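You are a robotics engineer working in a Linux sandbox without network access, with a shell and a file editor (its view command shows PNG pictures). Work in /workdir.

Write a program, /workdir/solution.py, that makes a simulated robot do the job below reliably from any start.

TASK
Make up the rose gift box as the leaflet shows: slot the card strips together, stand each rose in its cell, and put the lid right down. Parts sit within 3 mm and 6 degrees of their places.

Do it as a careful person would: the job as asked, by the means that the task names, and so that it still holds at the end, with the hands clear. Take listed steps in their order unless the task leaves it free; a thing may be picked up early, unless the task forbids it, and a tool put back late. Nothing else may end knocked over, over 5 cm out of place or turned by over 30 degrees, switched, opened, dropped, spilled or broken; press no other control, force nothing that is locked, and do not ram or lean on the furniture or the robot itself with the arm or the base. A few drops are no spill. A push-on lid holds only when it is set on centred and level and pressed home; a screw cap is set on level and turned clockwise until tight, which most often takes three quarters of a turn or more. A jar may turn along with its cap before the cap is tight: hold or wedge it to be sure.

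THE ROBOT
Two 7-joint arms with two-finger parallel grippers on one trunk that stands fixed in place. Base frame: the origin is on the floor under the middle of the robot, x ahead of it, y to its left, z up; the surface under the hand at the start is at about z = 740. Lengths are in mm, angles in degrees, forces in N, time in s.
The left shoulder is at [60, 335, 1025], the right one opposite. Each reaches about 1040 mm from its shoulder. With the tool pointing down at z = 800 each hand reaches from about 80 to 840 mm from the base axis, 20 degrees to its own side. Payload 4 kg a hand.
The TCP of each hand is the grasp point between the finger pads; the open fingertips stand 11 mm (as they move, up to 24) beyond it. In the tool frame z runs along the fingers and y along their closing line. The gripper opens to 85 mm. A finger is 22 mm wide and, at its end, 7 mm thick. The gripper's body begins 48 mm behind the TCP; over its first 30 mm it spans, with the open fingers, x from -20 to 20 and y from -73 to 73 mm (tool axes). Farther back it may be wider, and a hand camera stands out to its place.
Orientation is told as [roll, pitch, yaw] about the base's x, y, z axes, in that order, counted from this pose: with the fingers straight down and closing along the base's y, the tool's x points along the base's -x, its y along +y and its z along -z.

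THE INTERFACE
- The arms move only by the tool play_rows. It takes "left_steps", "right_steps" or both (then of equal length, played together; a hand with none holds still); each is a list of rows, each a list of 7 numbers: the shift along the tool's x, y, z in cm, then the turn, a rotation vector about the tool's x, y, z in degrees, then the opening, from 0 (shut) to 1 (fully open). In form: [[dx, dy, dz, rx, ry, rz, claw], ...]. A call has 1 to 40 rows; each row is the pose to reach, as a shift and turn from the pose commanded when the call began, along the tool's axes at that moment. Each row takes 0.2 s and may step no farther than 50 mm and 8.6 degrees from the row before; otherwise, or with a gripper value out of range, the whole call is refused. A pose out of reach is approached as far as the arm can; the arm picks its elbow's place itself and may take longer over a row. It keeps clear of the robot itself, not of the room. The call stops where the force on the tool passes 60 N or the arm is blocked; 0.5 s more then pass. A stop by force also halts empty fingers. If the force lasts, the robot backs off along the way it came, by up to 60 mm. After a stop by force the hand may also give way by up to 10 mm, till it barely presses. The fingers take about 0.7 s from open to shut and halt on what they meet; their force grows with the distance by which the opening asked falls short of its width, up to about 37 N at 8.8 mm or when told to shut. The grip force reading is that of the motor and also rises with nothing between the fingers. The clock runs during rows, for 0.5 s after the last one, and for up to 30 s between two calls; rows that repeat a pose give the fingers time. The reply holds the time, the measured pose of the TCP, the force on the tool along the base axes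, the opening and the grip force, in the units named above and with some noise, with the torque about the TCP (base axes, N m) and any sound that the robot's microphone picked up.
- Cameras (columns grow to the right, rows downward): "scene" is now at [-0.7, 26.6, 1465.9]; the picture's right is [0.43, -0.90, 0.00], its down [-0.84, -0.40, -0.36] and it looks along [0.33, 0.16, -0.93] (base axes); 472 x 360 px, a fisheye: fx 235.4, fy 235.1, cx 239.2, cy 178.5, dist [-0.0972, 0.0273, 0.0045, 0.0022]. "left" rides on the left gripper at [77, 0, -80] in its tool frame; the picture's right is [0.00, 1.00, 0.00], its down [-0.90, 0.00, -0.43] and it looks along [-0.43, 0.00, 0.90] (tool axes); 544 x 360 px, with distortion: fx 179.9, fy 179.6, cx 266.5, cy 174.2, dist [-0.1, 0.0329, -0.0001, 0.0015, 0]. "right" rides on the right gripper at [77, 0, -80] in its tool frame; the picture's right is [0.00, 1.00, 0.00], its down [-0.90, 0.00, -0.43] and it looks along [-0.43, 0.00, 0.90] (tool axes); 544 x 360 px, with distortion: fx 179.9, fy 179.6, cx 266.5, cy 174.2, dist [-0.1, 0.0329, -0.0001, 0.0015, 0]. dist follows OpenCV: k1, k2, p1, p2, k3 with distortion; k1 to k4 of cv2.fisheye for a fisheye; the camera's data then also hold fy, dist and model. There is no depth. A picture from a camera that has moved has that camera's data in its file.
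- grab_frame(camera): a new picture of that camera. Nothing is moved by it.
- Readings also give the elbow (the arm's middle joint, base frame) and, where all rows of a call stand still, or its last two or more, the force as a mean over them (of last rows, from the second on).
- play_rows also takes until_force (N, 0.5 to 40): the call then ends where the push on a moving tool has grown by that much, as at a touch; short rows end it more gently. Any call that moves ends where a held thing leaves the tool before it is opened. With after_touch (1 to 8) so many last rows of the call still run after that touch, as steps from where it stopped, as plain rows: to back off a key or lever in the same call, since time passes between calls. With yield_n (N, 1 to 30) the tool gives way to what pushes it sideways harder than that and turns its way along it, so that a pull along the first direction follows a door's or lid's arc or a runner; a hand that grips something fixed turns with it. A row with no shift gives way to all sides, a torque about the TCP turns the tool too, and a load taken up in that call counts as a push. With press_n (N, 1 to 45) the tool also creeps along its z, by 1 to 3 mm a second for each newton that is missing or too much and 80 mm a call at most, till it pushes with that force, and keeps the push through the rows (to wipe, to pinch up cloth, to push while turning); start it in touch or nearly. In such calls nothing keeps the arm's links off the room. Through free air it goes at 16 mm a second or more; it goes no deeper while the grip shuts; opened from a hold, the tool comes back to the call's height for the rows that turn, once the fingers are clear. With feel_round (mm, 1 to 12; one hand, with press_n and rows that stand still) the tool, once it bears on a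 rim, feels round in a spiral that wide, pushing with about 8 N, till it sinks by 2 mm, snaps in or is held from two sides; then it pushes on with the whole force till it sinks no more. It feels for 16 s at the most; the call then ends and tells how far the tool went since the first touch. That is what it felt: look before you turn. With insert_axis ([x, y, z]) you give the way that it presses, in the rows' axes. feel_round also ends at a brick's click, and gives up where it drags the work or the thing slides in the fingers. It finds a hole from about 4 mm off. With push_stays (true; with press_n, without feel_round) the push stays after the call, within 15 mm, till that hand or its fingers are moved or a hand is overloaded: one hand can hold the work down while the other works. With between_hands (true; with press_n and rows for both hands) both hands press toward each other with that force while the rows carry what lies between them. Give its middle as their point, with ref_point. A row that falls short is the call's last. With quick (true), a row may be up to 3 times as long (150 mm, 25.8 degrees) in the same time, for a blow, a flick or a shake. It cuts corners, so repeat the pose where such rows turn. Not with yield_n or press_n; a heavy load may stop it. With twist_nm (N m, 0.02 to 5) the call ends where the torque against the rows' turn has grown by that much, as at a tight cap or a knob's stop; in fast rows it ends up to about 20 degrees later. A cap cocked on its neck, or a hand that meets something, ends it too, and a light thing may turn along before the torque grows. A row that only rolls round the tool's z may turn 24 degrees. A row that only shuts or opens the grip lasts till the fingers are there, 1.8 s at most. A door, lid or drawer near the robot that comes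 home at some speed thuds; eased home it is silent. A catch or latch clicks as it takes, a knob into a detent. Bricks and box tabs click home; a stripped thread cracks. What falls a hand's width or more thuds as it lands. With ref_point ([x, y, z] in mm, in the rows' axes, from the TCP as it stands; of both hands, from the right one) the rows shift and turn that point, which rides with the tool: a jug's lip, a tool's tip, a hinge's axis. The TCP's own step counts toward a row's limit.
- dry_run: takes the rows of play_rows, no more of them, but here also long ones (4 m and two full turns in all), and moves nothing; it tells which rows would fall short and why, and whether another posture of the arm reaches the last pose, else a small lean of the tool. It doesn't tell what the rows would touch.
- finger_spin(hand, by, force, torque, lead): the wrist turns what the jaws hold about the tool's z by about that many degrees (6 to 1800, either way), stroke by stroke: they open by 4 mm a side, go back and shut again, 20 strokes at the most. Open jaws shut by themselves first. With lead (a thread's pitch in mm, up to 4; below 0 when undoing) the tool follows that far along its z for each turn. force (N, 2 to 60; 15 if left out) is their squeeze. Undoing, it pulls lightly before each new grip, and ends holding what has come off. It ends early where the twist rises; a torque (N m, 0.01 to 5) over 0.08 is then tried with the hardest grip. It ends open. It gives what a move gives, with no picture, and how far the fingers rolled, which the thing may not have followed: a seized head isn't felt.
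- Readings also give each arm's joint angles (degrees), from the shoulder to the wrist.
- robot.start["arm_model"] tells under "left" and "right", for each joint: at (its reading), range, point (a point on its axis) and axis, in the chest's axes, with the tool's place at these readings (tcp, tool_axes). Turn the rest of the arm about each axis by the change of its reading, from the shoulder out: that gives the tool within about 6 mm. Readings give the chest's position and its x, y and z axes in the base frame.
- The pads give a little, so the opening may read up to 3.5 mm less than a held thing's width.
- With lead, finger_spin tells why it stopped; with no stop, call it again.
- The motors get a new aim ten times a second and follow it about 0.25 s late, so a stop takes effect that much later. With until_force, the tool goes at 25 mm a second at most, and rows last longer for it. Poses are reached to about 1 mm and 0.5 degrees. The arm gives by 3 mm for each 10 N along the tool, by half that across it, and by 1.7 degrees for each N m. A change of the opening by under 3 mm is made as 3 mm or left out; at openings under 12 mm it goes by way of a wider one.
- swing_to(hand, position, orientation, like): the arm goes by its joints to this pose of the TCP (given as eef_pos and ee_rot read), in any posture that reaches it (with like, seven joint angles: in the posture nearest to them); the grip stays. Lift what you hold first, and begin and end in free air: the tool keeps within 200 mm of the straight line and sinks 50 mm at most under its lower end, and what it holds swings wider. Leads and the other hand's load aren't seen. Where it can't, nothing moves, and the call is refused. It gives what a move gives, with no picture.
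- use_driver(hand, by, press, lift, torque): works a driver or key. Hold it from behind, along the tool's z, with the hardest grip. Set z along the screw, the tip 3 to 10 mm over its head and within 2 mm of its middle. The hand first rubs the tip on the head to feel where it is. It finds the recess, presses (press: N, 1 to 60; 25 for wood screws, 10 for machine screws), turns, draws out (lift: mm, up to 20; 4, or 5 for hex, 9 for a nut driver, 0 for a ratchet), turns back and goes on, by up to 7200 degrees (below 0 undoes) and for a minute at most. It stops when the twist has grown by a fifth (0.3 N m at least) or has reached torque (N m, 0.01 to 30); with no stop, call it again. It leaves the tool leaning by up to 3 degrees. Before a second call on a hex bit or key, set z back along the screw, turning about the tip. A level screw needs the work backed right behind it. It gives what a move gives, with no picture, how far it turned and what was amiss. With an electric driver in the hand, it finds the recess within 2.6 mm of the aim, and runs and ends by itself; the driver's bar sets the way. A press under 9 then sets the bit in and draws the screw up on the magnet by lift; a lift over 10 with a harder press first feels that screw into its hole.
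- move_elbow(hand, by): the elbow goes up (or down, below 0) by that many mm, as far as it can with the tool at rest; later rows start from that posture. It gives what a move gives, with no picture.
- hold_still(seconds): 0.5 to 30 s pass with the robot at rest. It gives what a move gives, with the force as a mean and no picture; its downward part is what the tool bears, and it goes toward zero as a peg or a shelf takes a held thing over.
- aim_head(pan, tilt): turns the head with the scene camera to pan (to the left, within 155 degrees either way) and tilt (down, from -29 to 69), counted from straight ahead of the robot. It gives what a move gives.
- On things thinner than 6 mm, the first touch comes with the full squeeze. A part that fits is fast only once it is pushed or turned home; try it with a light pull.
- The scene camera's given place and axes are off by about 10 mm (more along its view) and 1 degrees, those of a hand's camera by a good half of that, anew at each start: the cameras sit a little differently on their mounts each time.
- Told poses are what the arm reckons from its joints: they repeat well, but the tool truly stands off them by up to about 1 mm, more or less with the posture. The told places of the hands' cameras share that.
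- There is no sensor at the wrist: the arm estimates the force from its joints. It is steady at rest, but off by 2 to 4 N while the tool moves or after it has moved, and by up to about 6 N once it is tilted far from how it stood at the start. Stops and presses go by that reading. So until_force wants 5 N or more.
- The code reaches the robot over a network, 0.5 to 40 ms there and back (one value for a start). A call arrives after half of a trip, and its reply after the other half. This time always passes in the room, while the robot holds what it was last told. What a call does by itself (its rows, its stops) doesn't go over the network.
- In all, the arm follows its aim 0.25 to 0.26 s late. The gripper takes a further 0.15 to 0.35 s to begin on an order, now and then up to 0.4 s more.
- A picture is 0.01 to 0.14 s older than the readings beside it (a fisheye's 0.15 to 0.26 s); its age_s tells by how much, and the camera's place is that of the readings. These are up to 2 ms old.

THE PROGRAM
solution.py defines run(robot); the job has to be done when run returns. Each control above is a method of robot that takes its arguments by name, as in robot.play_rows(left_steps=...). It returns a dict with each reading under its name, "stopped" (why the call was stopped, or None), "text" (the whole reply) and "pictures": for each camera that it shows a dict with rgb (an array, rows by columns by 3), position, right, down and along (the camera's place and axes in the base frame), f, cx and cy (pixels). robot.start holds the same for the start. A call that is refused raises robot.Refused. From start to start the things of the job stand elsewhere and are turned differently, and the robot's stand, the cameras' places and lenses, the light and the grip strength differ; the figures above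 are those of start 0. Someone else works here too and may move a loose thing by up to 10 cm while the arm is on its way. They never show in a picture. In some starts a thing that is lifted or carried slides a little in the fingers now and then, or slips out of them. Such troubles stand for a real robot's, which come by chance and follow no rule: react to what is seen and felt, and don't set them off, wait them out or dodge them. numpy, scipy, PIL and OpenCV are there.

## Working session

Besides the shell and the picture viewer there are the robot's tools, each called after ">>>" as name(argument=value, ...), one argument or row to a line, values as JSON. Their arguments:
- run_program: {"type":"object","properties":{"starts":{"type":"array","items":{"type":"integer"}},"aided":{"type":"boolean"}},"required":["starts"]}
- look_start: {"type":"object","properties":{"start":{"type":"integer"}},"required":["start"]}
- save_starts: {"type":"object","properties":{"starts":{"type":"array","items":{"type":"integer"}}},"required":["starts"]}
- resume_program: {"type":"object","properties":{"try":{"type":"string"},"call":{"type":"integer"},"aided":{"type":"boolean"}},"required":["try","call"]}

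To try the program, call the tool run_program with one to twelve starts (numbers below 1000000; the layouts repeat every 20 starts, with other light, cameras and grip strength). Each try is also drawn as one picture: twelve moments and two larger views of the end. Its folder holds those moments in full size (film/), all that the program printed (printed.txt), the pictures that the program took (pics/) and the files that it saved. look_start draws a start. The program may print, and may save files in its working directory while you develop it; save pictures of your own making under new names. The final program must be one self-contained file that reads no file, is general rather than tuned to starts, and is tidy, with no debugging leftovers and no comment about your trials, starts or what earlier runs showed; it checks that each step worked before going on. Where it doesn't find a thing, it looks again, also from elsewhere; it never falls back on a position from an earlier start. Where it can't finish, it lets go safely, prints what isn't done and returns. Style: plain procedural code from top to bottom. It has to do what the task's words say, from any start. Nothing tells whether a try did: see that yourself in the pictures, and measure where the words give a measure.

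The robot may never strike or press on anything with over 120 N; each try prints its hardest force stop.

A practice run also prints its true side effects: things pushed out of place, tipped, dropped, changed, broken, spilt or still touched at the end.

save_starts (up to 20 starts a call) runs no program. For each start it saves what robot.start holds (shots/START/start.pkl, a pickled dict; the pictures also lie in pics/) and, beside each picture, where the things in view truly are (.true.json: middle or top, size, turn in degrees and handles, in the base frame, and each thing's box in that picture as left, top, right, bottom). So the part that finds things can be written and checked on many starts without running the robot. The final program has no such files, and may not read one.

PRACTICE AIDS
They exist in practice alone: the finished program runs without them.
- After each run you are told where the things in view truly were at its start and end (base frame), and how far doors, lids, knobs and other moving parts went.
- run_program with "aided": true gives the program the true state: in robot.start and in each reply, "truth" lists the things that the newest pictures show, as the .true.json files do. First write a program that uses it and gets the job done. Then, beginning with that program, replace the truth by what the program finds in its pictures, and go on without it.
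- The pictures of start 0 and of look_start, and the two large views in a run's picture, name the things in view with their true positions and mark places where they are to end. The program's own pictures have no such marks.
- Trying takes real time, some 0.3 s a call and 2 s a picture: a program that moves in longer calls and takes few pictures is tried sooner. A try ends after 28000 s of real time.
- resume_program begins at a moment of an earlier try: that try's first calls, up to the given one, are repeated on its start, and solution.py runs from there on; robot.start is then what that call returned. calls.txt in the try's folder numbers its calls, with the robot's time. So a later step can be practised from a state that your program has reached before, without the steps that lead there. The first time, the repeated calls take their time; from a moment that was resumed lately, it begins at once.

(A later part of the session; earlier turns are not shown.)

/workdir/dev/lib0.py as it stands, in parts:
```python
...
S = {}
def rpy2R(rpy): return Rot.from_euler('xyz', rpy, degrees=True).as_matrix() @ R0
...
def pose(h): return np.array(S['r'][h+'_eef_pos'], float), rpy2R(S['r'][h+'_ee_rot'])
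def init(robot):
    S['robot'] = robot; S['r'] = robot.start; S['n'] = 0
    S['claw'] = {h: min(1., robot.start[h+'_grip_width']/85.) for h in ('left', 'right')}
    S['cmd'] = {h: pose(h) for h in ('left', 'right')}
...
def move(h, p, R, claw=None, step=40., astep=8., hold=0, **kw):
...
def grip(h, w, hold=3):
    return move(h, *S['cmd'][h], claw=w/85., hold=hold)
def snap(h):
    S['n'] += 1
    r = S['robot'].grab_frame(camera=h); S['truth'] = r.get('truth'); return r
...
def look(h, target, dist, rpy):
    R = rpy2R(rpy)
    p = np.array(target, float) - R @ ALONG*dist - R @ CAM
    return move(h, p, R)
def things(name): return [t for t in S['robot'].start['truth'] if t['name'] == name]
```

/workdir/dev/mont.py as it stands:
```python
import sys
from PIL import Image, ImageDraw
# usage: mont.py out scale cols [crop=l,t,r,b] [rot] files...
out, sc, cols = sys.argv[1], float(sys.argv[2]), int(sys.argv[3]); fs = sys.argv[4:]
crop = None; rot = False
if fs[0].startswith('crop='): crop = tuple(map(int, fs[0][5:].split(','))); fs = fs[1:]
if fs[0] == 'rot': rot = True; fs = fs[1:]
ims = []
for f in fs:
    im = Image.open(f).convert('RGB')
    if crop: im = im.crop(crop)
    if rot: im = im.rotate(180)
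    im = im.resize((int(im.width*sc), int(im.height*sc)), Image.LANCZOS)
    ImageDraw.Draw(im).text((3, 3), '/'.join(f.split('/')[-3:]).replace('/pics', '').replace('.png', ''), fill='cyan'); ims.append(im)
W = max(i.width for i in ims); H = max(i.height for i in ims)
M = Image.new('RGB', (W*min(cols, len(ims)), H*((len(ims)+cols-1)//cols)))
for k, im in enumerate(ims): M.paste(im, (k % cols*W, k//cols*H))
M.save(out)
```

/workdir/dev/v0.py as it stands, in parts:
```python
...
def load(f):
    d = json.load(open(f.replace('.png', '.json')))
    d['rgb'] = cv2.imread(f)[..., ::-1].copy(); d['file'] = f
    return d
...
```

View /tmp/a.png

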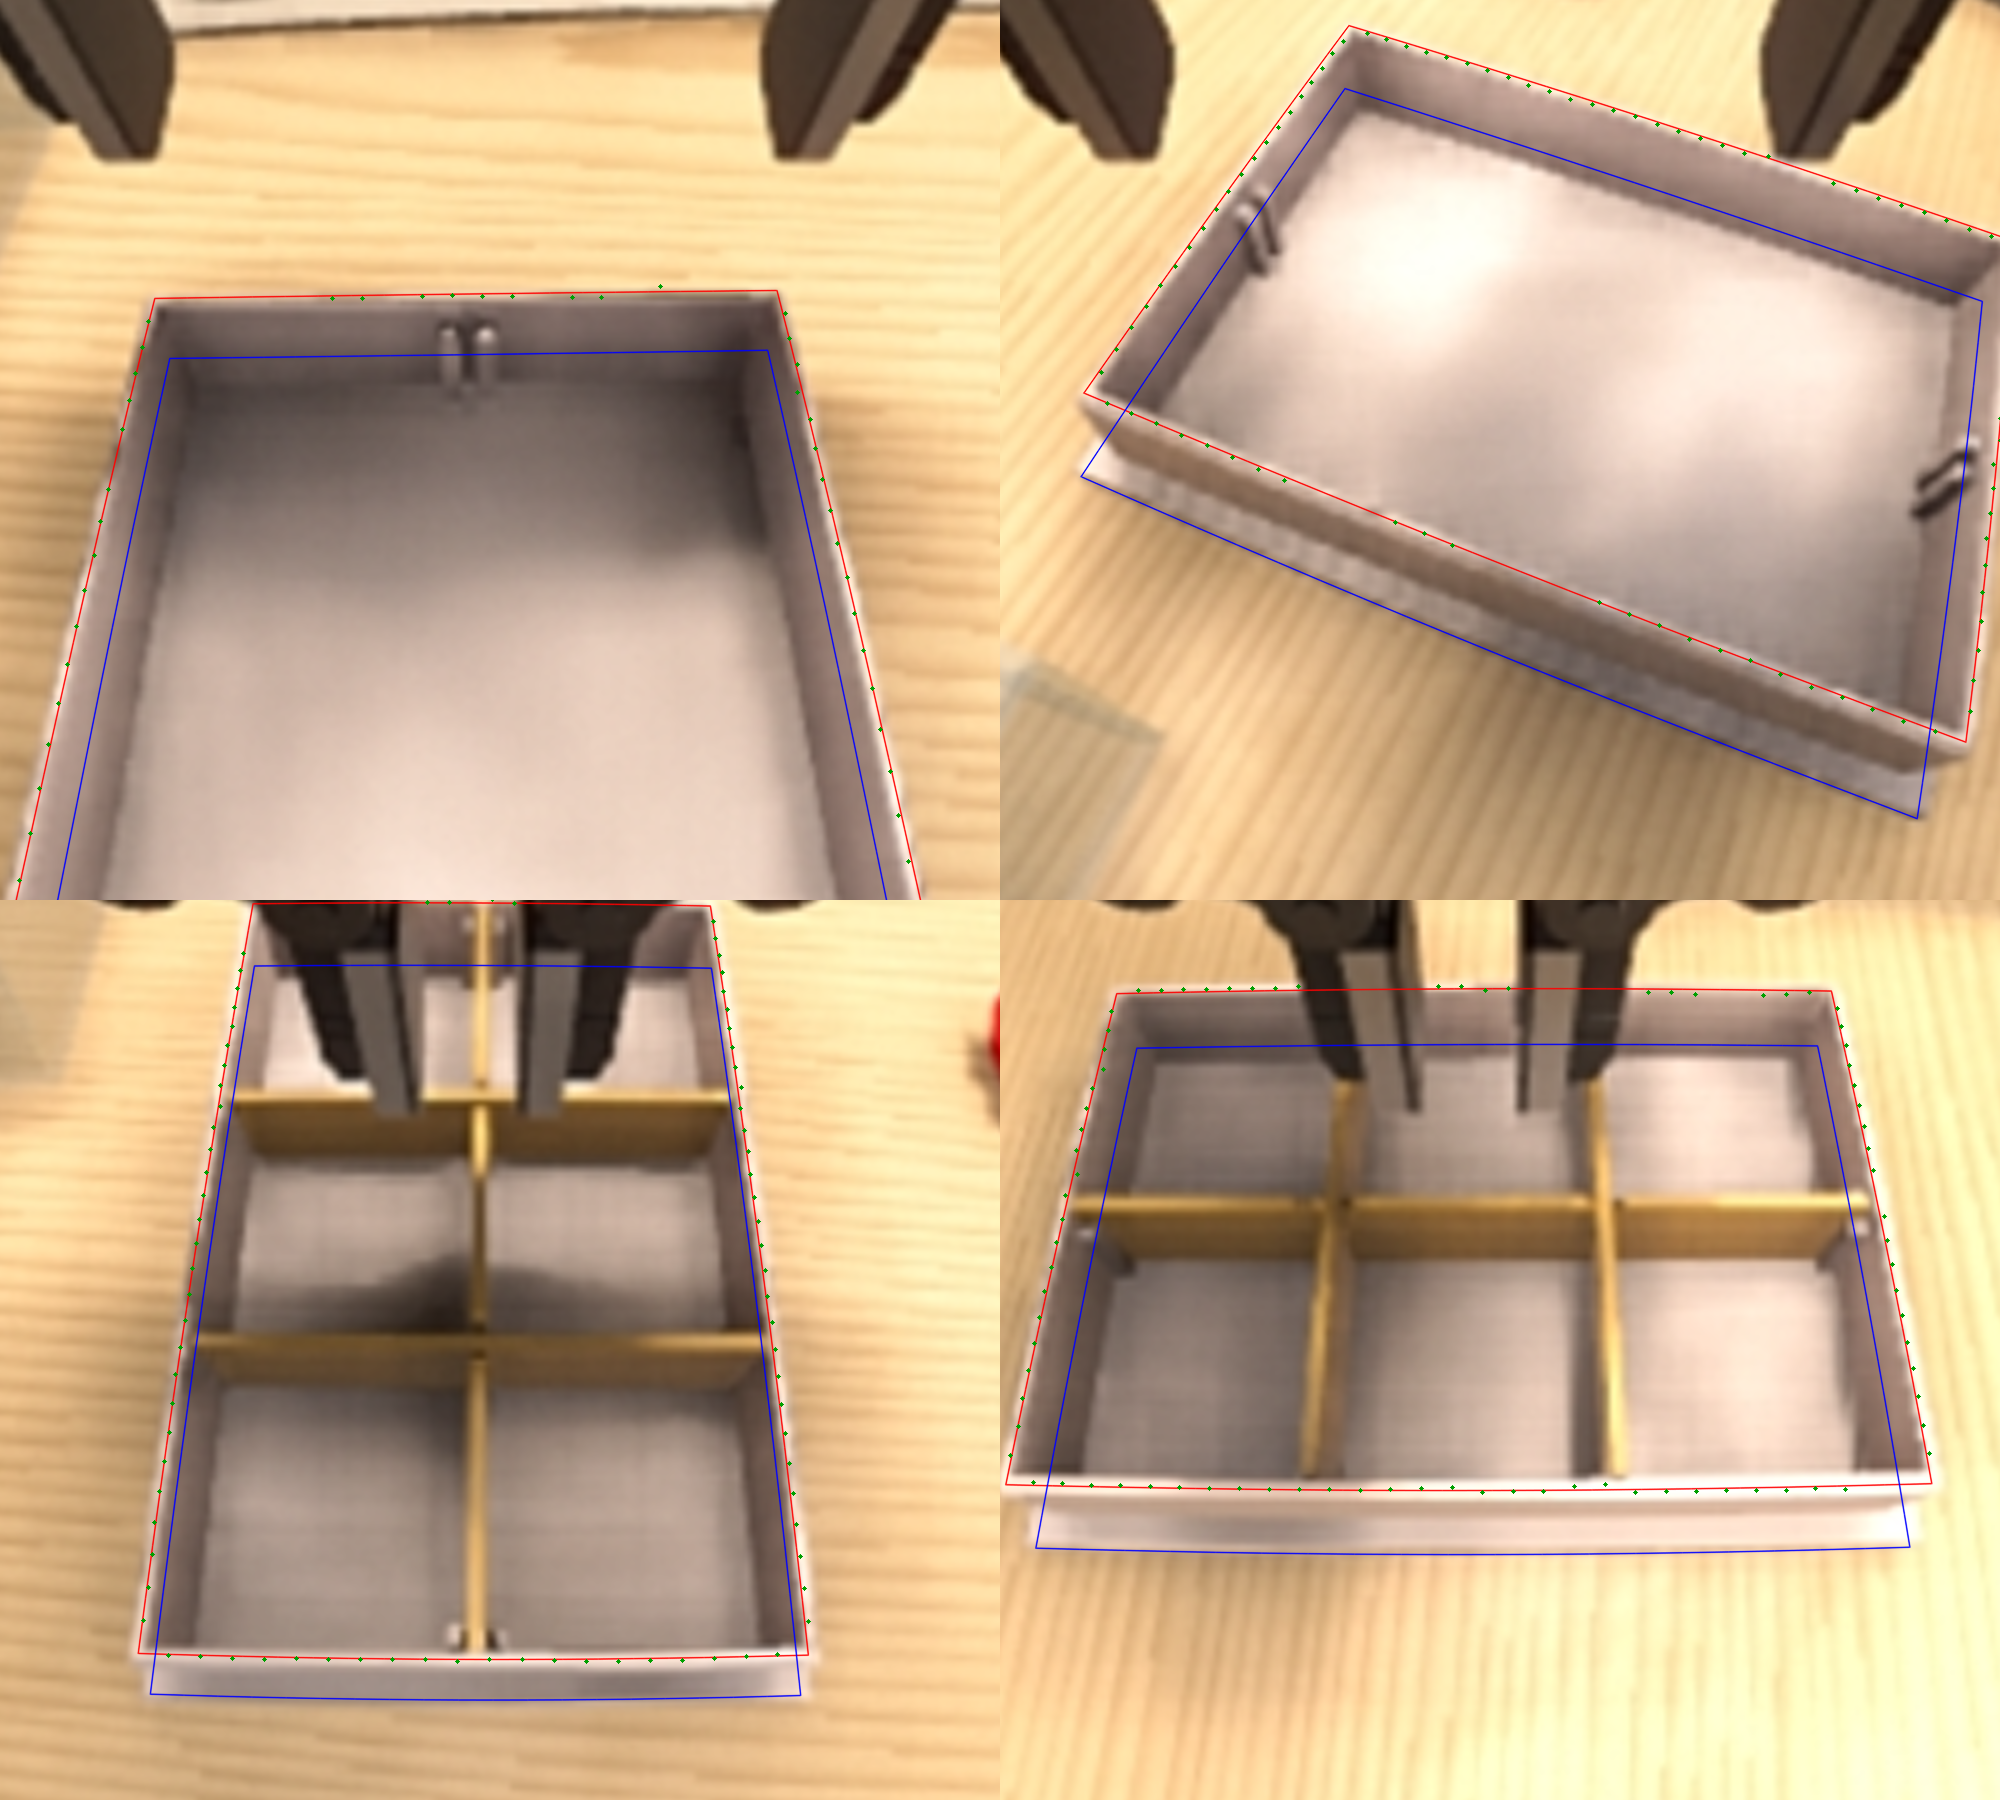

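```bash
cd /workdir; cat > dev/e1.py <<'EOF'
def run(robot):
    init(robot)
    L = [0, 30, -25, 85, 12, 70, 70]
    r = robot.swing_to(hand='left', position=[450, 150, 1000], orientation=[0, 0, 90], like=L); S['r'] = r; S['cmd']['left'] = pose('left'); print(r['left_joint angles'])
    r = robot.swing_to(hand='right', position=[450, -250, 1000], orientation=[0, 0, -90], like=L); S['r'] = r; S['cmd']['right'] = pose('right'); print(r['right_joint angles'])
    # gripper seen from the side
    move('left', [450, 60, 950], rpy2R([0, 0, 0]))
    move('right', [450, -200, 1000], rpy2R([0, 0, -90]))
    move('right', [450, -200, 1000], rpy2R([0, 60, -90]))
    move('right', [450, -200, 1000], rpy2R([0, 0, -90]))
    move('right', [450, -200, 1000], rpy2R([0, 0, -180]))
    move('right', [450, -200, 1000], rpy2R([0, 0, -270]))
    move('right', [450, -130, 1080], rpy2R([0, -55, -270])); snap('right')
    move('left', [450, 60, 950], rpy2R([0, 0, 90])); snap('right')
    grip('left', 42); snap('right'); grip('left', 14); snap('right')
    move('right', [450, -330, 1080], rpy2R([0, 0, -200]))
    h = 'left'
    t = things('clear lid')[0]; p = np.array(t['centre'])+[0, 0, 22]
    grip(h, 85)
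    for yaw, pit, d in ((0, 0, 160), (0, -35, 150), (45, -20, 150), (90, 0, 160), (90, -35, 150), (135, -20, 150), (180, 0, 160)):
        look(h, p, d, [0, pit, yaw+t['yaw']-180]); snap(h)
    move('left', [450, 350, 1000], rpy2R([0, 0, 90]))
EOF
cat dev/lib0.py dev/e1.py > solution.py
```

```text
(no output)
```

>>> run_program(
  starts=[5],
  aided=true,
)

```text
start 5: the program ran to its end; ended at 53 s after 33 calls; force stops 0; side effects: none; picture: runs/007_start5/film.png
truly, at the start (base frame, mm): gift tray middle [485.0, -56.0, 755.0], turned -179.0 degrees; long card strip middle [375.0, 234.0, 757.0], turned -82.0 degrees; short card strip middle [335.0, 228.0, 757.0], turned -82.0 degrees; short card strip middle [295.0, 222.0, 757.0], turned -82.0 degrees; rolled rose middle [463.0, -134.0, 761.0], turned 158.0 degrees; rolled rose middle [347.0, -147.0, 760.0], turned -69.0 degrees; rolled rose middle [483.0, -355.0, 774.0], turned 110.0 degrees; rolled rose middle [374.0, -412.0, 774.0], turned 52.0 degrees; rolled rose middle [560.0, -448.0, 760.0], turned -172.0 degrees; rolled rose middle [390.0, -333.0, 774.0], turned -83.0 degrees; clear lid middle [534.0, 208.0, 789.0], turned 160.0 degrees; gift rose board middle [440.0, -327.0, 747.0], turned -83.0 degrees; card strip board middle [404.0, 238.0, 747.0], turned -82.0 degrees; gift box leaflet middle [758.0, -41.0, 873.0], turned -91.0 degrees
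truly, at the end (base frame, mm): gift tray middle [485.0, -56.0, 755.0], turned -179.0 degrees; long card strip middle [375.0, 234.0, 757.0], turned -82.0 degrees; short card strip middle [335.0, 228.0, 757.0], turned -82.0 degrees; short card strip middle [295.0, 222.0, 757.0], turned -82.0 degrees; rolled rose middle [463.0, -134.0, 761.0], turned 158.0 degrees; rolled rose middle [347.0, -147.0, 760.0], turned -69.0 degrees; rolled rose middle [483.0, -355.0, 774.0], turned 110.0 degrees; rolled rose middle [374.0, -412.0, 774.0], turned 52.0 degrees; rolled rose middle [560.0, -448.0, 760.0], turned -172.0 degrees; rolled rose middle [390.0, -333.0, 774.0], turned -83.0 degrees; clear lid middle [534.0, 208.0, 789.0], turned 160.0 degrees; card strip board middle [404.0, 238.0, 747.0], turned -82.0 degrees; gift rose board middle [440.0, -327.0, 747.0], turned -83.0 degrees
0, 68.2]
1 l [450.  60. 950.] err [ 0.4 -0.3 -0.1] [-0.1 -0.1  0.1]  F [-0.1, 0.8, 0.0] w 85.1 0.0 J [ 10  33 -39  88  22  67 127] 
2 r [ 450. -200. 1000.] err [0.  0.5 0.5] [-0.3  0.1 -0. ]  F [1.1, 1.4, 0.3] w 85.1 0.0 J [ -5  20 -32  94  11  69  60] 
3 r [ 450. -200. 1000.] err [0.2 0.2 0.4] [ 0.3 -0.1  0.2]  F [-1.5, -1.1, -2.2] w 85.1 0.1 J [-51  39 -47 108 -37  60 123] 
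4 r [ 450. -200. 1000.] err [-0.2 -0.2  0.8] [ 0.1 -0.  -0.1]  F [1.4, 1.9, -1.5] w 85.1 0.0 J [ -5  19 -31  95  10  69  61] 
5 r [ 450. -200. 1000.] err [0.  0.5 0.6] [ 0.1  0.2 -0.2]  F [1.0, 0.0, -2.3] w 85.1 0.1 J [  9  17 -12  95   4  68 -22] 
6 r [ 450. -200. 1000.] err [-0.4  0.   0.4] [ 0.2 -0.2 -0. ]  F [-0.9, 2.4, -0.5] w 85.1 0.1 J [  21   16    4   96   -1   68 -107] 
7 r [ 450. -130. 1080.] err [0.2 0.2 0.8] [0.  0.1 0.1]  F [-0.6, -0.2, -5.1] w 85.1 0.0 J [ -8  18   0 104 -56  78 -59] 
9 l [450.  60. 950.] err [ 0.3 -0.7 -0.3] [-0.1  0.1  0.2]  F [0.6, 0.1, 0.2] w 85.1 0.0 J [ 24  29 -17  88   9  64  48] 
11 l [450.  60. 950.] err [ 0.4 -0.7 -0.3] [-0.1  0.1  0.2]  F [0.5, 0.1, 0.2] w 41.6 0.1 J [ 24  29 -17  88   9  64  48] 
13 l [450.  60. 950.] err [ 0.3 -0.7 -0.3] [-0.1  0.1  0.2]  F [0.5, 0.1, 0.2] w 13.6 0.0 J [ 24  29 -17  88   9  64  48] 
15 r [ 450. -330. 1080.] err [ 0.2 -0.9  0.6] [0.2 0.2 0.5]  F [2.3, 1.3, -1.0] w 85.1 0.1 J [ -2  11  -2  88   0  81 -20] 
16 l [450.  60. 950.] err [ 0.3 -0.7 -0.3] [-0.1  0.1  0.2]  F [0.3, -0.3, 0.2] w 85.1 0.1 J [ 24  29 -17  88   9  64  48] 
17 l [541.6 205.3 875.3] err [ 0.3 -0.6  0.3] [-0.3 -0.3 -0. ]  F [0.9, 0.1, -0.2] w 85.1 0.0 J [-10  42 -41  90  31  59 160] 
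19 l [513.7 215.4 863.4] err [-0.  -0.1 -0.3] [ 0.1 -0.2 -0.1]  F [-0.3, 0.6, -0.3] w 85.1 0.1 J [ 25  25  18 134  46 -18 141] 
21 l [527.4 204.9 867.2] err [ 0.4  0.5 -0.3] [-0.3  0.1  0.2]  F [-0.5, 0.6, 0.2] w 85.1 0.1 J [ 31  29   9 110  21  29 114] 
23 l [536.7 215.6 875.3] err [ 0.4 -0.4  0.2] [-0.1  0.   0.3]  F [-1.0, -1.0, 0.3] w 85.1 0.0 J [ 18  34   8  92  -6  54 101] 
25 l [526.6 187.7 863.4] err [0.9 0.5 0.6] [-0.1 -0.   0.4]  F [0.9, 0.9, -1.1] w 85.1 0.0 J [53 44 26 92 20 57 65] 
27 l [537.1 201.4 867.2] err [ 0.3 -0.1 -0.9] [-0.1 -0.1  0.5]  F [0.0, 0.0, -0.8] w 85.1 0.1 J [37 47 27 77 -5 73 50] 
29 l [526.4 210.7 875.3] err [ 0.1 -0.  -0.1] [-0.1  0.   0.3]  F [0.6, 0.2, 0.2] w 85.1 0.1 J [ 35  36  34  95 -23  56  26] 
31 l [ 450.  350. 1000.] err [-0.6  0.4 -0.7] [-0.4 -0.4  0.2]  F [1.7, -0.1, 0.0] w 85.1 0.0 J [ 15  14  23 100  -6  67 100]
```

```bash
cd /workdir; D=$(ls -d runs/* | tail -1); python3 dev/mont.py /tmp/a.png 1.6 2 rot $(ls $D/pics/*right.png | sed -n 2,5p); python3 dev/mont.py /tmp/b.png 2.2 3 crop=130,60,410,260 rot $(ls $D/pics/*left.png | sed -n 2,7p)
```

```text
(no output)
```

View /tmp/a.png

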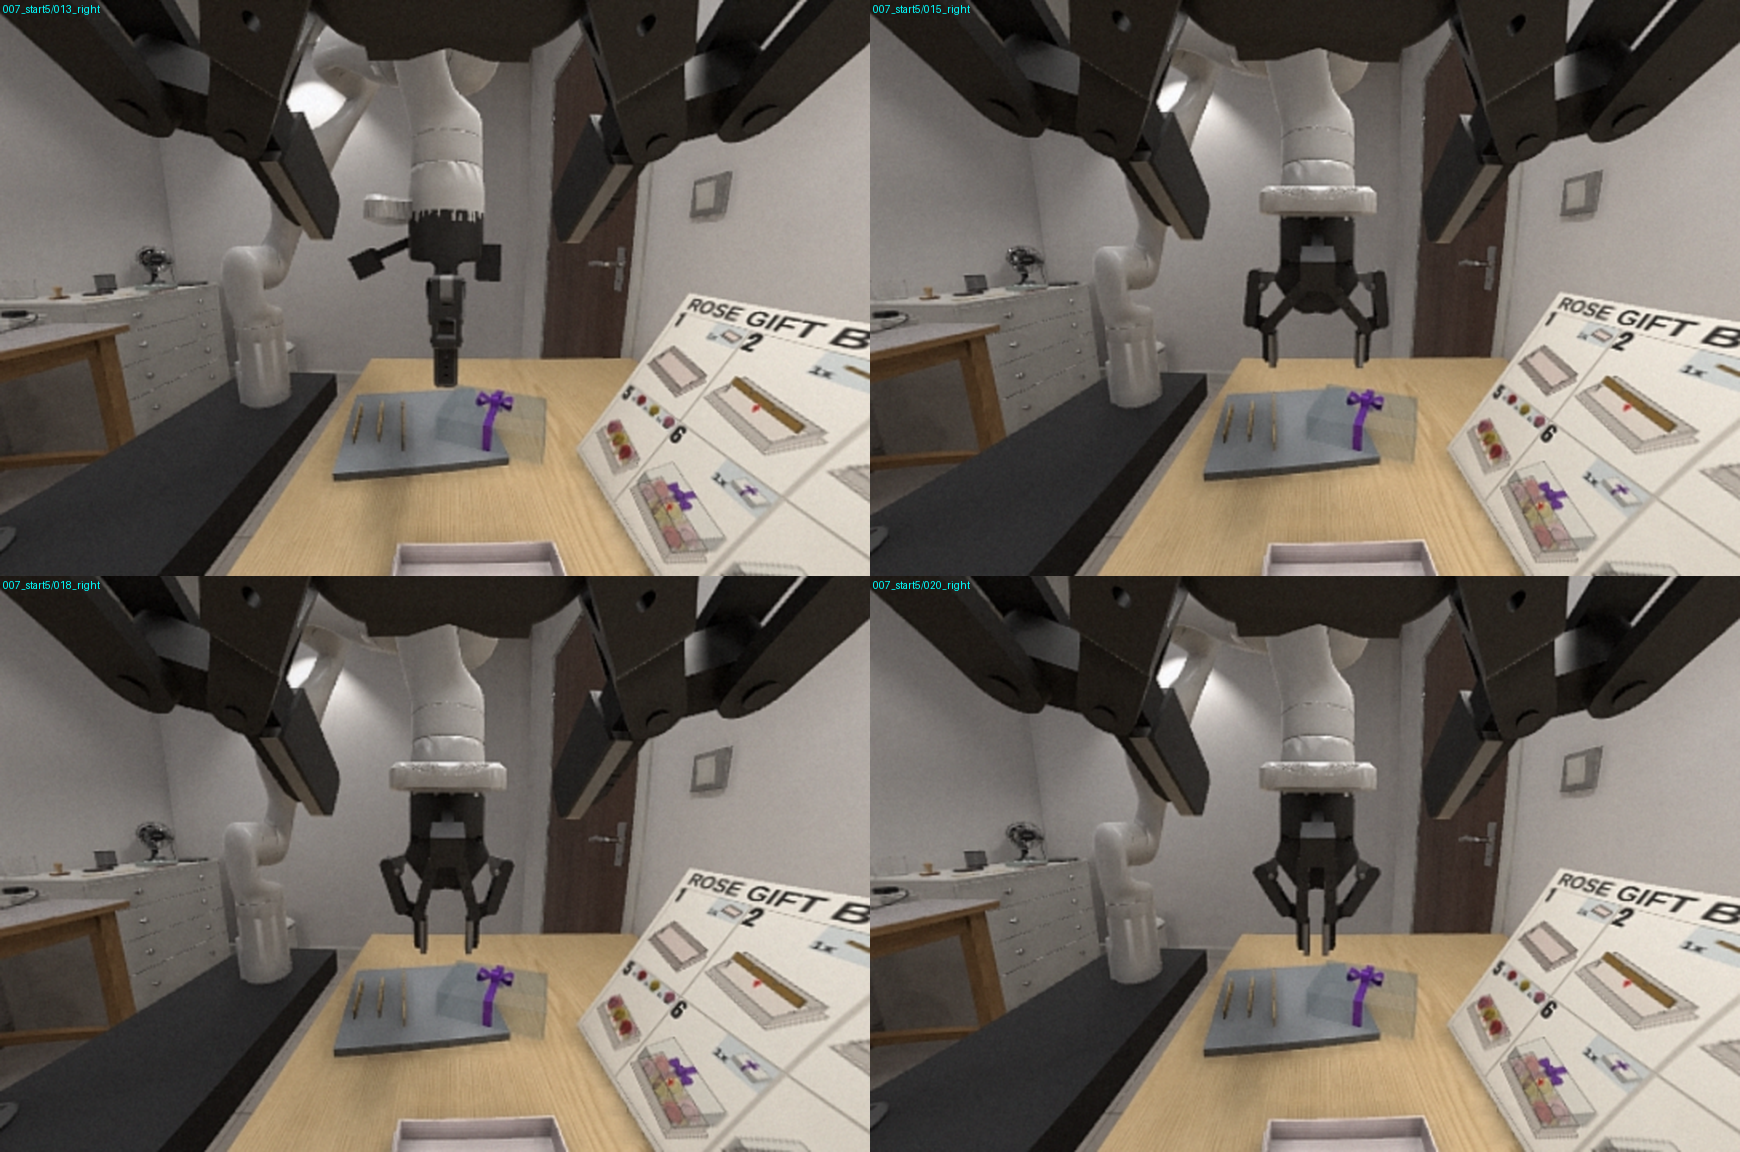

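View /tmp/b.png

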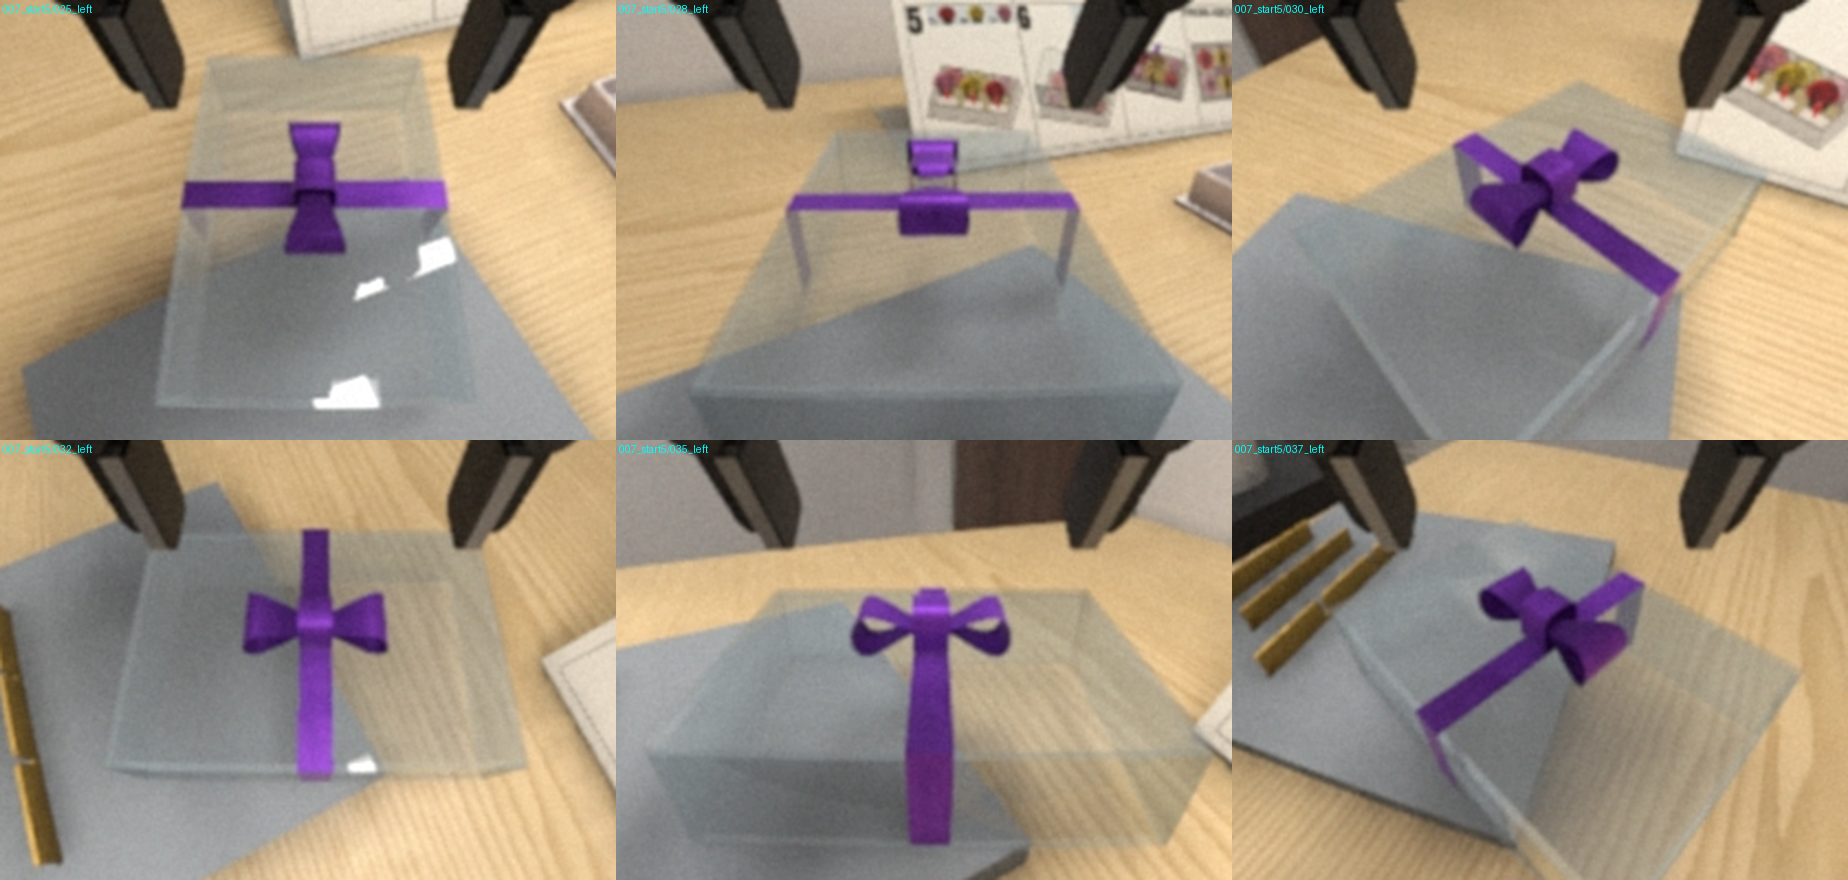

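```bash
cd /workdir; cat > dev/motion.py <<'EOF'
import numpy as np, cv2, pickle
from scipy.spatial.transform import Rotation
SIDE = {"left": 1, "right": -1}
POSTURE = [0, 25, -25, 90, 12, 70, 70]
robot = None
now = {}
aim = {}
opening = {}
def axes(pose):
    return Rotation.from_euler("xyz", pose[3:], degrees=True).as_matrix() * [-1, 1, -1]
def measured(hand):
    pose = np.r_[now[hand + "_eef_pos"], now[hand + "_ee_rot"]].astype(float)
    pose[5] += 360 * np.round((aim[hand][5] - pose[5]) / 360)
    return pose
def move(hand, goal, width=None, step=45., hold=0, **options):
    goal = np.array(goal, float)
    if width is not None: opening[hand] = width
    change = goal - aim[hand]
    count = int(np.ceil(max(np.linalg.norm(change[:3]) / step, abs(change[3:]).sum() / 8.3, 1)))
    path = list(np.linspace(aim[hand], goal, count + 1)[1:]) + [goal] * hold
    size = 40 if abs(change[3:]).sum() < 150 else 18
    for first in range(0, len(path), size):
        start, frame, part = aim[hand], axes(aim[hand]), path[first:first + size]
        rows = [[*(p[:3] - start[:3]) @ frame / 10, *Rotation.from_matrix(frame.T @ axes(p)).as_rotvec(degrees=True), opening[hand] / 85] for p in part]
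        now.update(robot.play_rows(**{hand + "_steps": np.array(rows).tolist()}, **options))
        aim[hand] = part[-1]
        miss = measured(hand) - aim[hand]
        print(hand[0], np.round(aim[hand], 1).tolist(), 'err', np.round(miss, 1).tolist(), (now['stopped'] or '')[:90], 'F', now[hand+'_ft_force'], 'w', now[hand+'_grip_width'], 'J', np.round(now[hand+'_joint angles']).astype(int).tolist())
        if now["stopped"] or np.linalg.norm(miss[:3]) > 4 or abs(miss[3:]).max() > 2:
            aim[hand] = measured(hand)
            return False
    return True
def swing(hand, pose, like=POSTURE):
    now.update(robot.swing_to(hand=hand, position=[float(v) for v in pose[:3]], orientation=[float(v) for v in pose[3:]], like=like))
    aim[hand] = np.array(pose, float)
    print('swing', hand, np.round(measured(hand)-aim[hand], 1).tolist(), now[hand+'_joint angles'])
def bearing(hand, p): return np.degrees(np.arctan2(p[1]-335*SIDE[hand], p[0]-60))
def view(target, dist, pitch, yaw):
    pose = np.array([0, 0, 0, 0, pitch, yaw], float)
    pose[:3] = np.array(target) - axes(pose) @ (np.array([77, 0, -80]) + dist*np.array([-.431, 0, .902]))
    return pose
def span(hand, pose): return np.linalg.norm(pose[:3] - 310*axes(pose)[:, 2] - [60, 335*SIDE[hand], 1025])
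def begin(r):
    global robot
    robot = r; now.update(r.start)
    for h in SIDE:
        aim[h] = np.zeros(6); aim[h] = measured(h); opening[h] = min(85., now[h+'_grip_width'])
EOF
python3 - <<'EOF'
import json
T={}
for s in range(20):
    D={}
    for c in ['scene','left','right']:
        for t in json.load(open(f'/workdir/shots/{s}/pics/000_{c}.true.json'))['things']:
            t.pop('box'); D[(t['name'],tuple(t['centre']))]=t
    T[s]=list(D.values())
json.dump(T,open('/workdir/dev/truth.json','w'))
EOF
cat > dev/e1.py <<'EOF'
LOG = []
def snap(h, tag):
    r = robot.grab_frame(camera=h); p = dict(r['pictures'][h]); p['tag'] = tag; p['hand'] = h; p['pose'] = measured(h); p['truth'] = r.get('truth'); p['width'] = now[h+'_grip_width']
    LOG.append(p)
def seen():
    D = {}
    for ts in [robot.start['truth']]+[p['truth'] for p in LOG]:
        for t in ts: D[(t['name'], tuple(np.round(np.array(t['centre'])/6)))] = t
    return list(D.values())
def far_view(h, c, dist, pitch, yaw):
    while span(h, view(c, dist, pitch, yaw)) > 700 and abs(pitch) < 40: pitch += 3*(1 if np.cos(np.radians(yaw-bearing(h, c))) < 0 else -1)
    return view(c, dist, pitch, yaw)
def run(r):
    begin(r)
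    park = {h: [400, 380*s, 1030, 0, 0, 90*s] for h, s in SIDE.items()}
    for h in SIDE: swing(h, park[h])
    for h, s in SIDE.items():
        for y in (330, 170, 0) if s > 0 else (400, 220, 0):
            move(h, [520, y*s, 1030, 0, 0, 90*s]); snap(h, 'survey')
        T = seen()
        c = [t for t in T if t['name'] == 'gift tray'][0]['centre'][:2]+[770]
        az = bearing(h, c)
        for k, (psi, pitch, d) in enumerate(((90, 0, 190), (180, 0, 190), (270, 0, 190), (330, 0, 190), (180, 25, 190), (30, 0, 190))):
            pose = view(c, d, pitch, az+s*psi)
            back = max(0, span(h, pose)-705)
            pose[:2] -= back*np.array([np.cos(np.radians(az)), np.sin(np.radians(az))])
            move(h, pose); snap(h, 'cal')
        move(h, np.r_[aim[h][:2], 1000, aim[h][3:]])
        swing(h, park[h])
        if h == 'left':
            for t in T:
                if 'strip' in t['name'] and 'board' not in t['name']:
                    move(h, [*t['centre'][:2], 870, 0, 0, t['yaw'] % 180], 30); move(h, [*t['centre'][:2], 815, 0, 0, t['yaw'] % 180]); snap(h, 'strip')
            move(h, np.r_[aim[h][:2], 920, aim[h][3:]], 85)
            t = [t for t in T if t['name'] == 'clear lid'][0]; c = t['centre'][:2]+[805]
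            yaw = (t['yaw']-bearing(h, c)-20) % 180+20+bearing(h, c)
            for y in (yaw+90, yaw):
                move(h, far_view(h, c, 170, 0, y)); snap(h, 'lid')
        else:
            for t in [t for t in seen() if t['name'] == 'rolled rose'][:8]:
                c = t['centre']; az = bearing(h, c)
                for psi, pitch in ((180, 15), (90, 0)) if len(LOG) % 4 < 2 else ((90, 0), (180, 15)):
                    pose = far_view(h, c, 170, pitch, az-psi) if psi == 180 else view(c, 170, 0, az-psi)
                    back = max(0, span(h, pose)-705)
                    pose[:2] -= back*np.array([np.cos(np.radians(az)), np.sin(np.radians(az))])
                    move(h, pose); snap(h, 'rose')
        move(h, np.r_[aim[h][:2], 950, aim[h][3:]])
        swing(h, park[h])
    pickle.dump(LOG, open('data.pkl', 'wb'))
    print('-'*3000)
EOF
cat dev/motion.py dev/e1.py > solution.py; df -h /workdir | tail -1
```

```text
/dev/vda        252G  1.5G   80G   2% /Traceback (most recent call last):
  File "<stdin>", line 7, in <module>
KeyError: 'box'
```

>>> run_program(
  starts=[4],
  aided=true,
)

```text
start 4: the program ran to its end; ended at 140 s after 88 calls; force stops 0; side effects: none; picture: runs/008_start4/film.png
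truly, at the start (base frame, mm): gift tray middle [663.0, 151.0, 755.0], turned -58.0 degrees; long card strip middle [545.0, 446.0, 757.0], turned -109.0 degrees; short card strip middle [508.0, 459.0, 757.0], turned -109.0 degrees; short card strip middle [470.0, 471.0, 757.0], turned -109.0 degrees; rolled rose middle [740.0, -76.0, 760.0], turned 70.0 degrees; rolled rose middle [602.0, 4.0, 760.0], turned 175.0 degrees; rolled rose middle [620.0, -130.0, 774.0], turned -92.0 degrees; rolled rose middle [565.0, -317.0, 760.0], turned -48.0 degrees; rolled rose middle [769.0, -177.0, 760.0], turned 61.0 degrees; rolled rose middle [520.0, -127.0, 774.0], turned -92.0 degrees; clear lid middle [715.0, 432.0, 785.0], turned -96.0 degrees; gift rose board middle [570.0, -129.0, 747.0], turned -92.0 degrees; card strip board middle [574.0, 436.0, 747.0], turned -109.0 degrees
truly, at the end (base frame, mm): gift tray middle [663.0, 151.0, 755.0], turned -58.0 degrees; long card strip middle [545.0, 446.0, 757.0], turned -109.0 degrees; short card strip middle [508.0, 459.0, 757.0], turned -109.0 degrees; short card strip middle [470.0, 471.0, 757.0], turned -109.0 degrees; rolled rose middle [740.0, -76.0, 760.0], turned 70.0 degrees; rolled rose middle [602.0, 4.0, 760.0], turned 175.0 degrees; rolled rose middle [620.0, -130.0, 774.0], turned -92.0 degrees; rolled rose middle [565.0, -317.0, 760.0], turned -48.0 degrees; rolled rose middle [769.0, -177.0, 760.0], turned 61.0 degrees; rolled rose middle [520.0, -127.0, 774.0], turned -92.0 degrees; clear lid middle [715.0, 432.0, 785.0], turned -96.0 degrees; satin petal box middle [460.0, -555.0, 755.0], turned -91.0 degrees; card strip board middle [574.0, 436.0, 747.0], turned -109.0 degrees; hair clip box middle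 [560.0, -555.0, 756.0], turned -90.0 degrees; shipping label middle [665.0, -600.0, 815.0], turned -90.0 degrees; gift rose board middle [570.0, -129.0, 747.0], turned -92.0 degrees
---------------------------------------------------------------------------------------------------------------------------------------------------------------------------------------------------------------------------------------------------------------------------------------------------------------------------------------------------------------------------------------------------------------------------------------------------------------------------------------------------------------------------------------------------------------------------------------------------------------------------------------------------------------------------------------------------------------------------------------------------------------------------------------------------------------------------------------------------------------------------------------------------------------------------------------------------------------------------------------------------------------------------------------------------------------------------------------------------------------------------------------------------------------------------------------------------------------------------------------------------------------------------------------------------------------------------------------------------------------------------------------------------------------------------------------------------------------------------------------------------------------------------------------------------------------------------------------------------------------------------------------------------------------------------------------------------------------------------------------------------------------------------------------------------------------------------------------------------------------------------------------------------------------------------------------------------------------------------------------------------------------------------------------------------------------------------------------------------------------------------------------------------------------------------------------------------------------------------------------------------------------------------------------------------------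------------------------------------------------------------------------------------------------------------------------------------------------------------------------------------------------------------------------------------------------------------------------------------------
```

```bash
cd /workdir; D=$(ls -d runs/* | tail -1); ls $D; cut -c1-210 $D/printed.txt | sed 's/F \[[^]]*\]//' | head -48; python3 dev/mont.py /tmp/a.png 0.7 5 rot $(ls $D/pics/*[tl].png | grep -v 000_)
```

```text
calls.txt
data.pkl
film
film.png
pics
printed.txt
solution.py
swing left [-0.2, 0.3, -0.1, 0.1, -0.1, -0.1] [-16.5, 6.8, -8.9, 102.5, 1.2, 70.9, 97.3]
swing right [-0.3, -0.2, 0.3, 0.0, 0.1, -0.2] [-21.2, 6.9, -14.0, 102.4, 1.6, 70.9, 96.5]
l [520.0, 330.0, 1030.0, 0.0, 0.0, 90.0] err [-0.3, 0.9, -0.1, 0.1, 0.0, 0.0]   w 85.1 J [-10, 22, -14, 82, 6, 76, 85]
l [520.0, 170.0, 1030.0, 0.0, 0.0, 90.0] err [-0.9, 0.8, 0.5, 0.1, -0.2, 0.0]   w 85.1 J [9, 26, -17, 76, 8, 79, 64]
l [520.0, 0.0, 1030.0, 0.0, 0.0, 90.0] err [-0.8, 0.4, 0.3, 0.2, -0.3, 0.0]   w 85.1 J [28, 38, -17, 56, 11, 87, 48]
l [661.6, 146.3, 861.4, 0.0, 0.0, 73.0] err [0.4, -0.3, 0.6, 0.1, -0.1, 0.1]   w 85.1 J [9, 54, -19, 57, 16, 71, 81]
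l [667.7, 149.6, 861.4, 0.0, 0.0, 163.0] err [0.5, -0.1, 0.3, 0.1, 0.2, -0.1]   w 85.1 J [17, 53, 1, 56, -1, 70, 1]
l [664.4, 155.7, 861.4, 0.0, 0.0, 253.0] err [-0.0, -0.3, -0.6, 0.1, -0.2, 0.4]   w 85.1 J [25, 53, 20, 58, -18, 71, -80]
l [659.7, 154.6, 861.4, 0.0, 0.0, 313.0] err [0.3, 0.2, -0.7, -0.1, 0.1, -0.0]   w 85.1 J [30, 54, 33, 60, -28, 73, -133]
l [635.6, 159.8, 856.1, 0.0, 20.5, 190.3] err [-0.0, -0.5, -0.3, -0.1, 0.0, -0.1]   w 85.1 J [30, 40, 12, 92, 6, 32, -36]
l [630.3, 161.0, 854.9, 0.0, 25.0, 163.0] err [0.4, 0.7, 0.0, -0.3, -0.1, -0.2]   w 85.1 J [13, 36, -6, 100, 10, 19, -8]
l [653.2, 151.9, 860.2, 0.0, 4.5, 40.3] err [-0.5, -0.0, 0.6, 0.1, -0.0, -0.2]   w 85.1 J [-2, 60, -44, 56, 34, 78, 106]
l [658.2, 149.9, 861.4, 0.0, 0.0, 13.0] err [0.4, 0.3, 0.5, -0.1, 0.1, -0.1]   w 85.1 J [-2, 60, -49, 58, 42, 77, 128]
l [658.2, 149.9, 1000.0, 0.0, 0.0, 13.0] err [-0.4, 0.4, 0.5, -0.1, 0.1, -0.0]   w 85.1 J [2, 54, -50, 41, 38, 96, 134]
swing left [-0.3, 0.2, 0.5, -0.3, -0.1, 0.1] [-20.9, 6.7, -13.9, 102.7, 1.8, 70.5, 96.5]
l [545.0, 446.0, 870.0, 0.0, 0.0, 71.0] err [-0.2, -0.3, 0.9, -0.2, 0.0, 0.2]   w 30.0 J [-21, 36, -12, 90, 9, 54, 115]
l [545.0, 446.0, 815.0, 0.0, 0.0, 71.0] err [-0.4, 0.0, 0.0, -0.1, 0.1, 0.2]   w 30.0 J [-21, 41, -12, 94, 10, 46, 114]
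l [508.0, 459.0, 870.0, 0.0, 0.0, 71.0] err [0.5, -0.4, -0.2, -0.2, 0.1, 0.2]   w 30.0 J [-25, 33, -13, 97, 9, 51, 117]
l [508.0, 459.0, 815.0, 0.0, 0.0, 71.0] err [0.2, -0.6, -0.2, -0.1, 0.1, 0.3]   w 30.0 J [-24, 38, -12, 100, 11, 42, 115]
l [470.0, 471.0, 870.0, 0.0, 0.0, 71.0] err [-0.1, 0.0, 0.3, -0.3, 0.0, 0.2]   w 30.0 J [-29, 30, -14, 104, 9, 47, 119]
l [470.0, 471.0, 815.0, 0.0, 0.0, 71.0] err [0.3, 0.0, -0.4, -0.1, 0.1, 0.2]   w 30.0 J [-27, 35, -12, 107, 10, 39, 118]
l [470.0, 471.0, 920.0, 0.0, 0.0, 71.0] err [0.2, 0.4, -0.4, 0.1, -0.1, 0.0]   w 85.1 J [-30, 26, -15, 100, 8, 56, 121]
l [711.3, 432.4, 878.3, 0.0, 0.0, 174.0] err [0.6, 0.6, 0.8, 0.2, -0.2, -0.1]   w 85.1 J [-6, 57, 11, 45, -9, 79, 19]
l [715.4, 435.7, 878.3, 0.0, 0.0, 84.0] err [-0.2, 0.6, 0.5, 0.0, 0.1, -0.1]   w 85.1 J [-11, 58, -5, 43, 5, 79, 104]
l [715.4, 435.7, 950.0, 0.0, 0.0, 84.0] err [0.1, -0.3, -0.8, 0.0, 0.1, 0.0]   w 85.1 J [-11, 56, -6, 34, 5, 90, 104]
swing left [-0.1, 0.5, -0.2, 0.0, -0.1, -0.1] [-16.8, 6.8, -9.2, 102.6, 1.2, 70.8, 97.3]
r [520.0, -400.0, 1030.0, 0.0, 0.0, -90.0] err [0.4, 0.4, -0.3, -0.3, 0.1, -0.1]   w 85.1 J [-19, 24, -16, 80, 6, 77, 93]
r [520.0, -220.0, 1030.0, 0.0, 0.0, -90.0] err [0.2, 0.3, 0.1, -0.1, -0.2, -0.2]   w 85.1 J [1, 25, -19, 79, 8, 78, 69]
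r [520.0, 0.0, 1030.0, 0.0, 0.0, -90.0] err [-0.6, -0.0, 0.3, 0.0, -0.3, -0.1]   w 85.1 J [27, 38, -19, 56, 12, 87, 47]
r [595.2, 102.6, 861.4, 0.0, 0.0, -51.1] err [0.7, -0.6, 1.4, 0.1, 0.0, 0.0]   w 85.1 J [33, 65, -23, 34, 21, 84, 83]
r [598.3, 98.9, 861.4, 0.0, 0.0, -141.1] err [-0.0, 0.1, 0.4, -0.1, 0.0, 0.0]   w 85.1 J [36, 64, -9, 34, 8, 83, -2]
r [601.3, 95.0, 861.4, 0.0, 0.0, -231.1] err [0.1, 0.3, -0.3, 0.0, 0.3, 0.1]   w 85.1 J [40, 64, 5, 34, -4, 83, -88]
r [599.7, 96.8, 861.4, 0.0, 0.0, -291.1] err [-0.0, -0.0, 0.2, 0.2, 0.0, -0.1]   w 85.1 J [42, 64, 15, 34, -13, 83, -145]
r [629.7, 123.6, 856.1, 0.0, 20.5, -168.4] err [0.8, -0.6, 0.2, -0.1, 0.0, 0.2]   w 85.1 J [44, 55, 3, 58, 10, 50, -36]
r [636.4, 129.5, 854.9, 0.0, 25.0, -141.1] err [0.1, -0.2, 0.5, 0.1, 0.2, 0.0]   w 85.1 J [34, 52, -10, 67, 13, 37, -8]
r [603.9, 105.9, 860.2, 0.0, 4.5, -18.4] err [-1.1, 0.8, 0.0, 0.0, 0.2, 0.2]   w 85.1 J [33, 73, -34, 18, 28, 94, 119]
r [596.6, 100.7, 861.4, 0.0, 0.0, 8.9] err [-0.0, -0.4, 1.0, -0.1, 0.1, -0.1]   w 85.1 J [31, 67, -35, 33, 32, 86, 140]
r [596.6, 100.7, 1000.0, 0.0, 0.0, 8.9] err [-1.1, -0.6, -19.0, 0.3, -0.2, -0.1]   w 85.1 J [38, 68, -33, 2, 32, 109, 149]
swing right [-0.4, -0.1, 0.2, 0.0, 0.1, -0.2] [-17.2, 6.7, -9.5, 102.5, 1.0, 70.9, 97.2]
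r [711.2, -91.0, 833.3, 0.0, 0.0, -69.1] err [0.1, 0.7, -0.3, -0.1, -0.1, -0.3]   w 85.1 J [16, 67, -15, 33, 14, 81, 86]
r [718.9, -84.0, 829.9, 0.0, 15.0, -159.1] err [0.5, -0.6, 0.4, 0.0, 0.0, -0.3]   w 85.1 J [21, 54, 1, 62, -2, 48, 1]
r [582.9, -8.0, 829.9, 0.0, 15.0, -148.0] err [-0.5, -0.8, -0.1, 0.2, 0.4, 0.2]   w 85.1 J [31, 44, -1, 86, 1, 35, 0]
r [604.0, 0.8, 833.3, 0.0, 0.0, -58.0] err [0.1, 0.1, 0.4, 0.0, 0.3, -0.0]   w 85.1 J [22, 58, -24, 56, 21, 70, 79]
r [621.3, -133.5, 847.3, 0.0, 0.0, -69.9] err [0.0, -1.9, 0.9, 0.2, 0.1, -0.0]   w 85.1 J [8, 51, -22, 69, 19, 64, 79]
r [598.8, -137.8, 843.9, 0.0, 15.0, -159.9] err [0.4, -0.4, 0.8, -0.2, 0.0, -0.1]   w 85.1 J [20, 38, 1, 94, -2, 33, 2]
r [542.4, -317.8, 829.9, 0.0, 15.0, -178.0] err [-0.0, 0.7, 0.1, 0.1, 0.0, 0.2]   w 85.1 J [3, 31, 3, 113, -5, 21, 5]
r [565.1, -320.7, 833.3, 0.0, 0.0, -88.0] err [0.2, -0.1, 0.3, -0.1, -0.2, -0.1]   w 85.1 J [-12, 42, -22, 91, 19, 51, 75]
r [739.6, -187.4, 833.3, 0.0, 0.0, -77.4] err [0.2, -0.2, 0.6, -0.1, -0.1, 0.1]   w 85.1 J [7, 68, -22, 33, 21, 82, 84]
```

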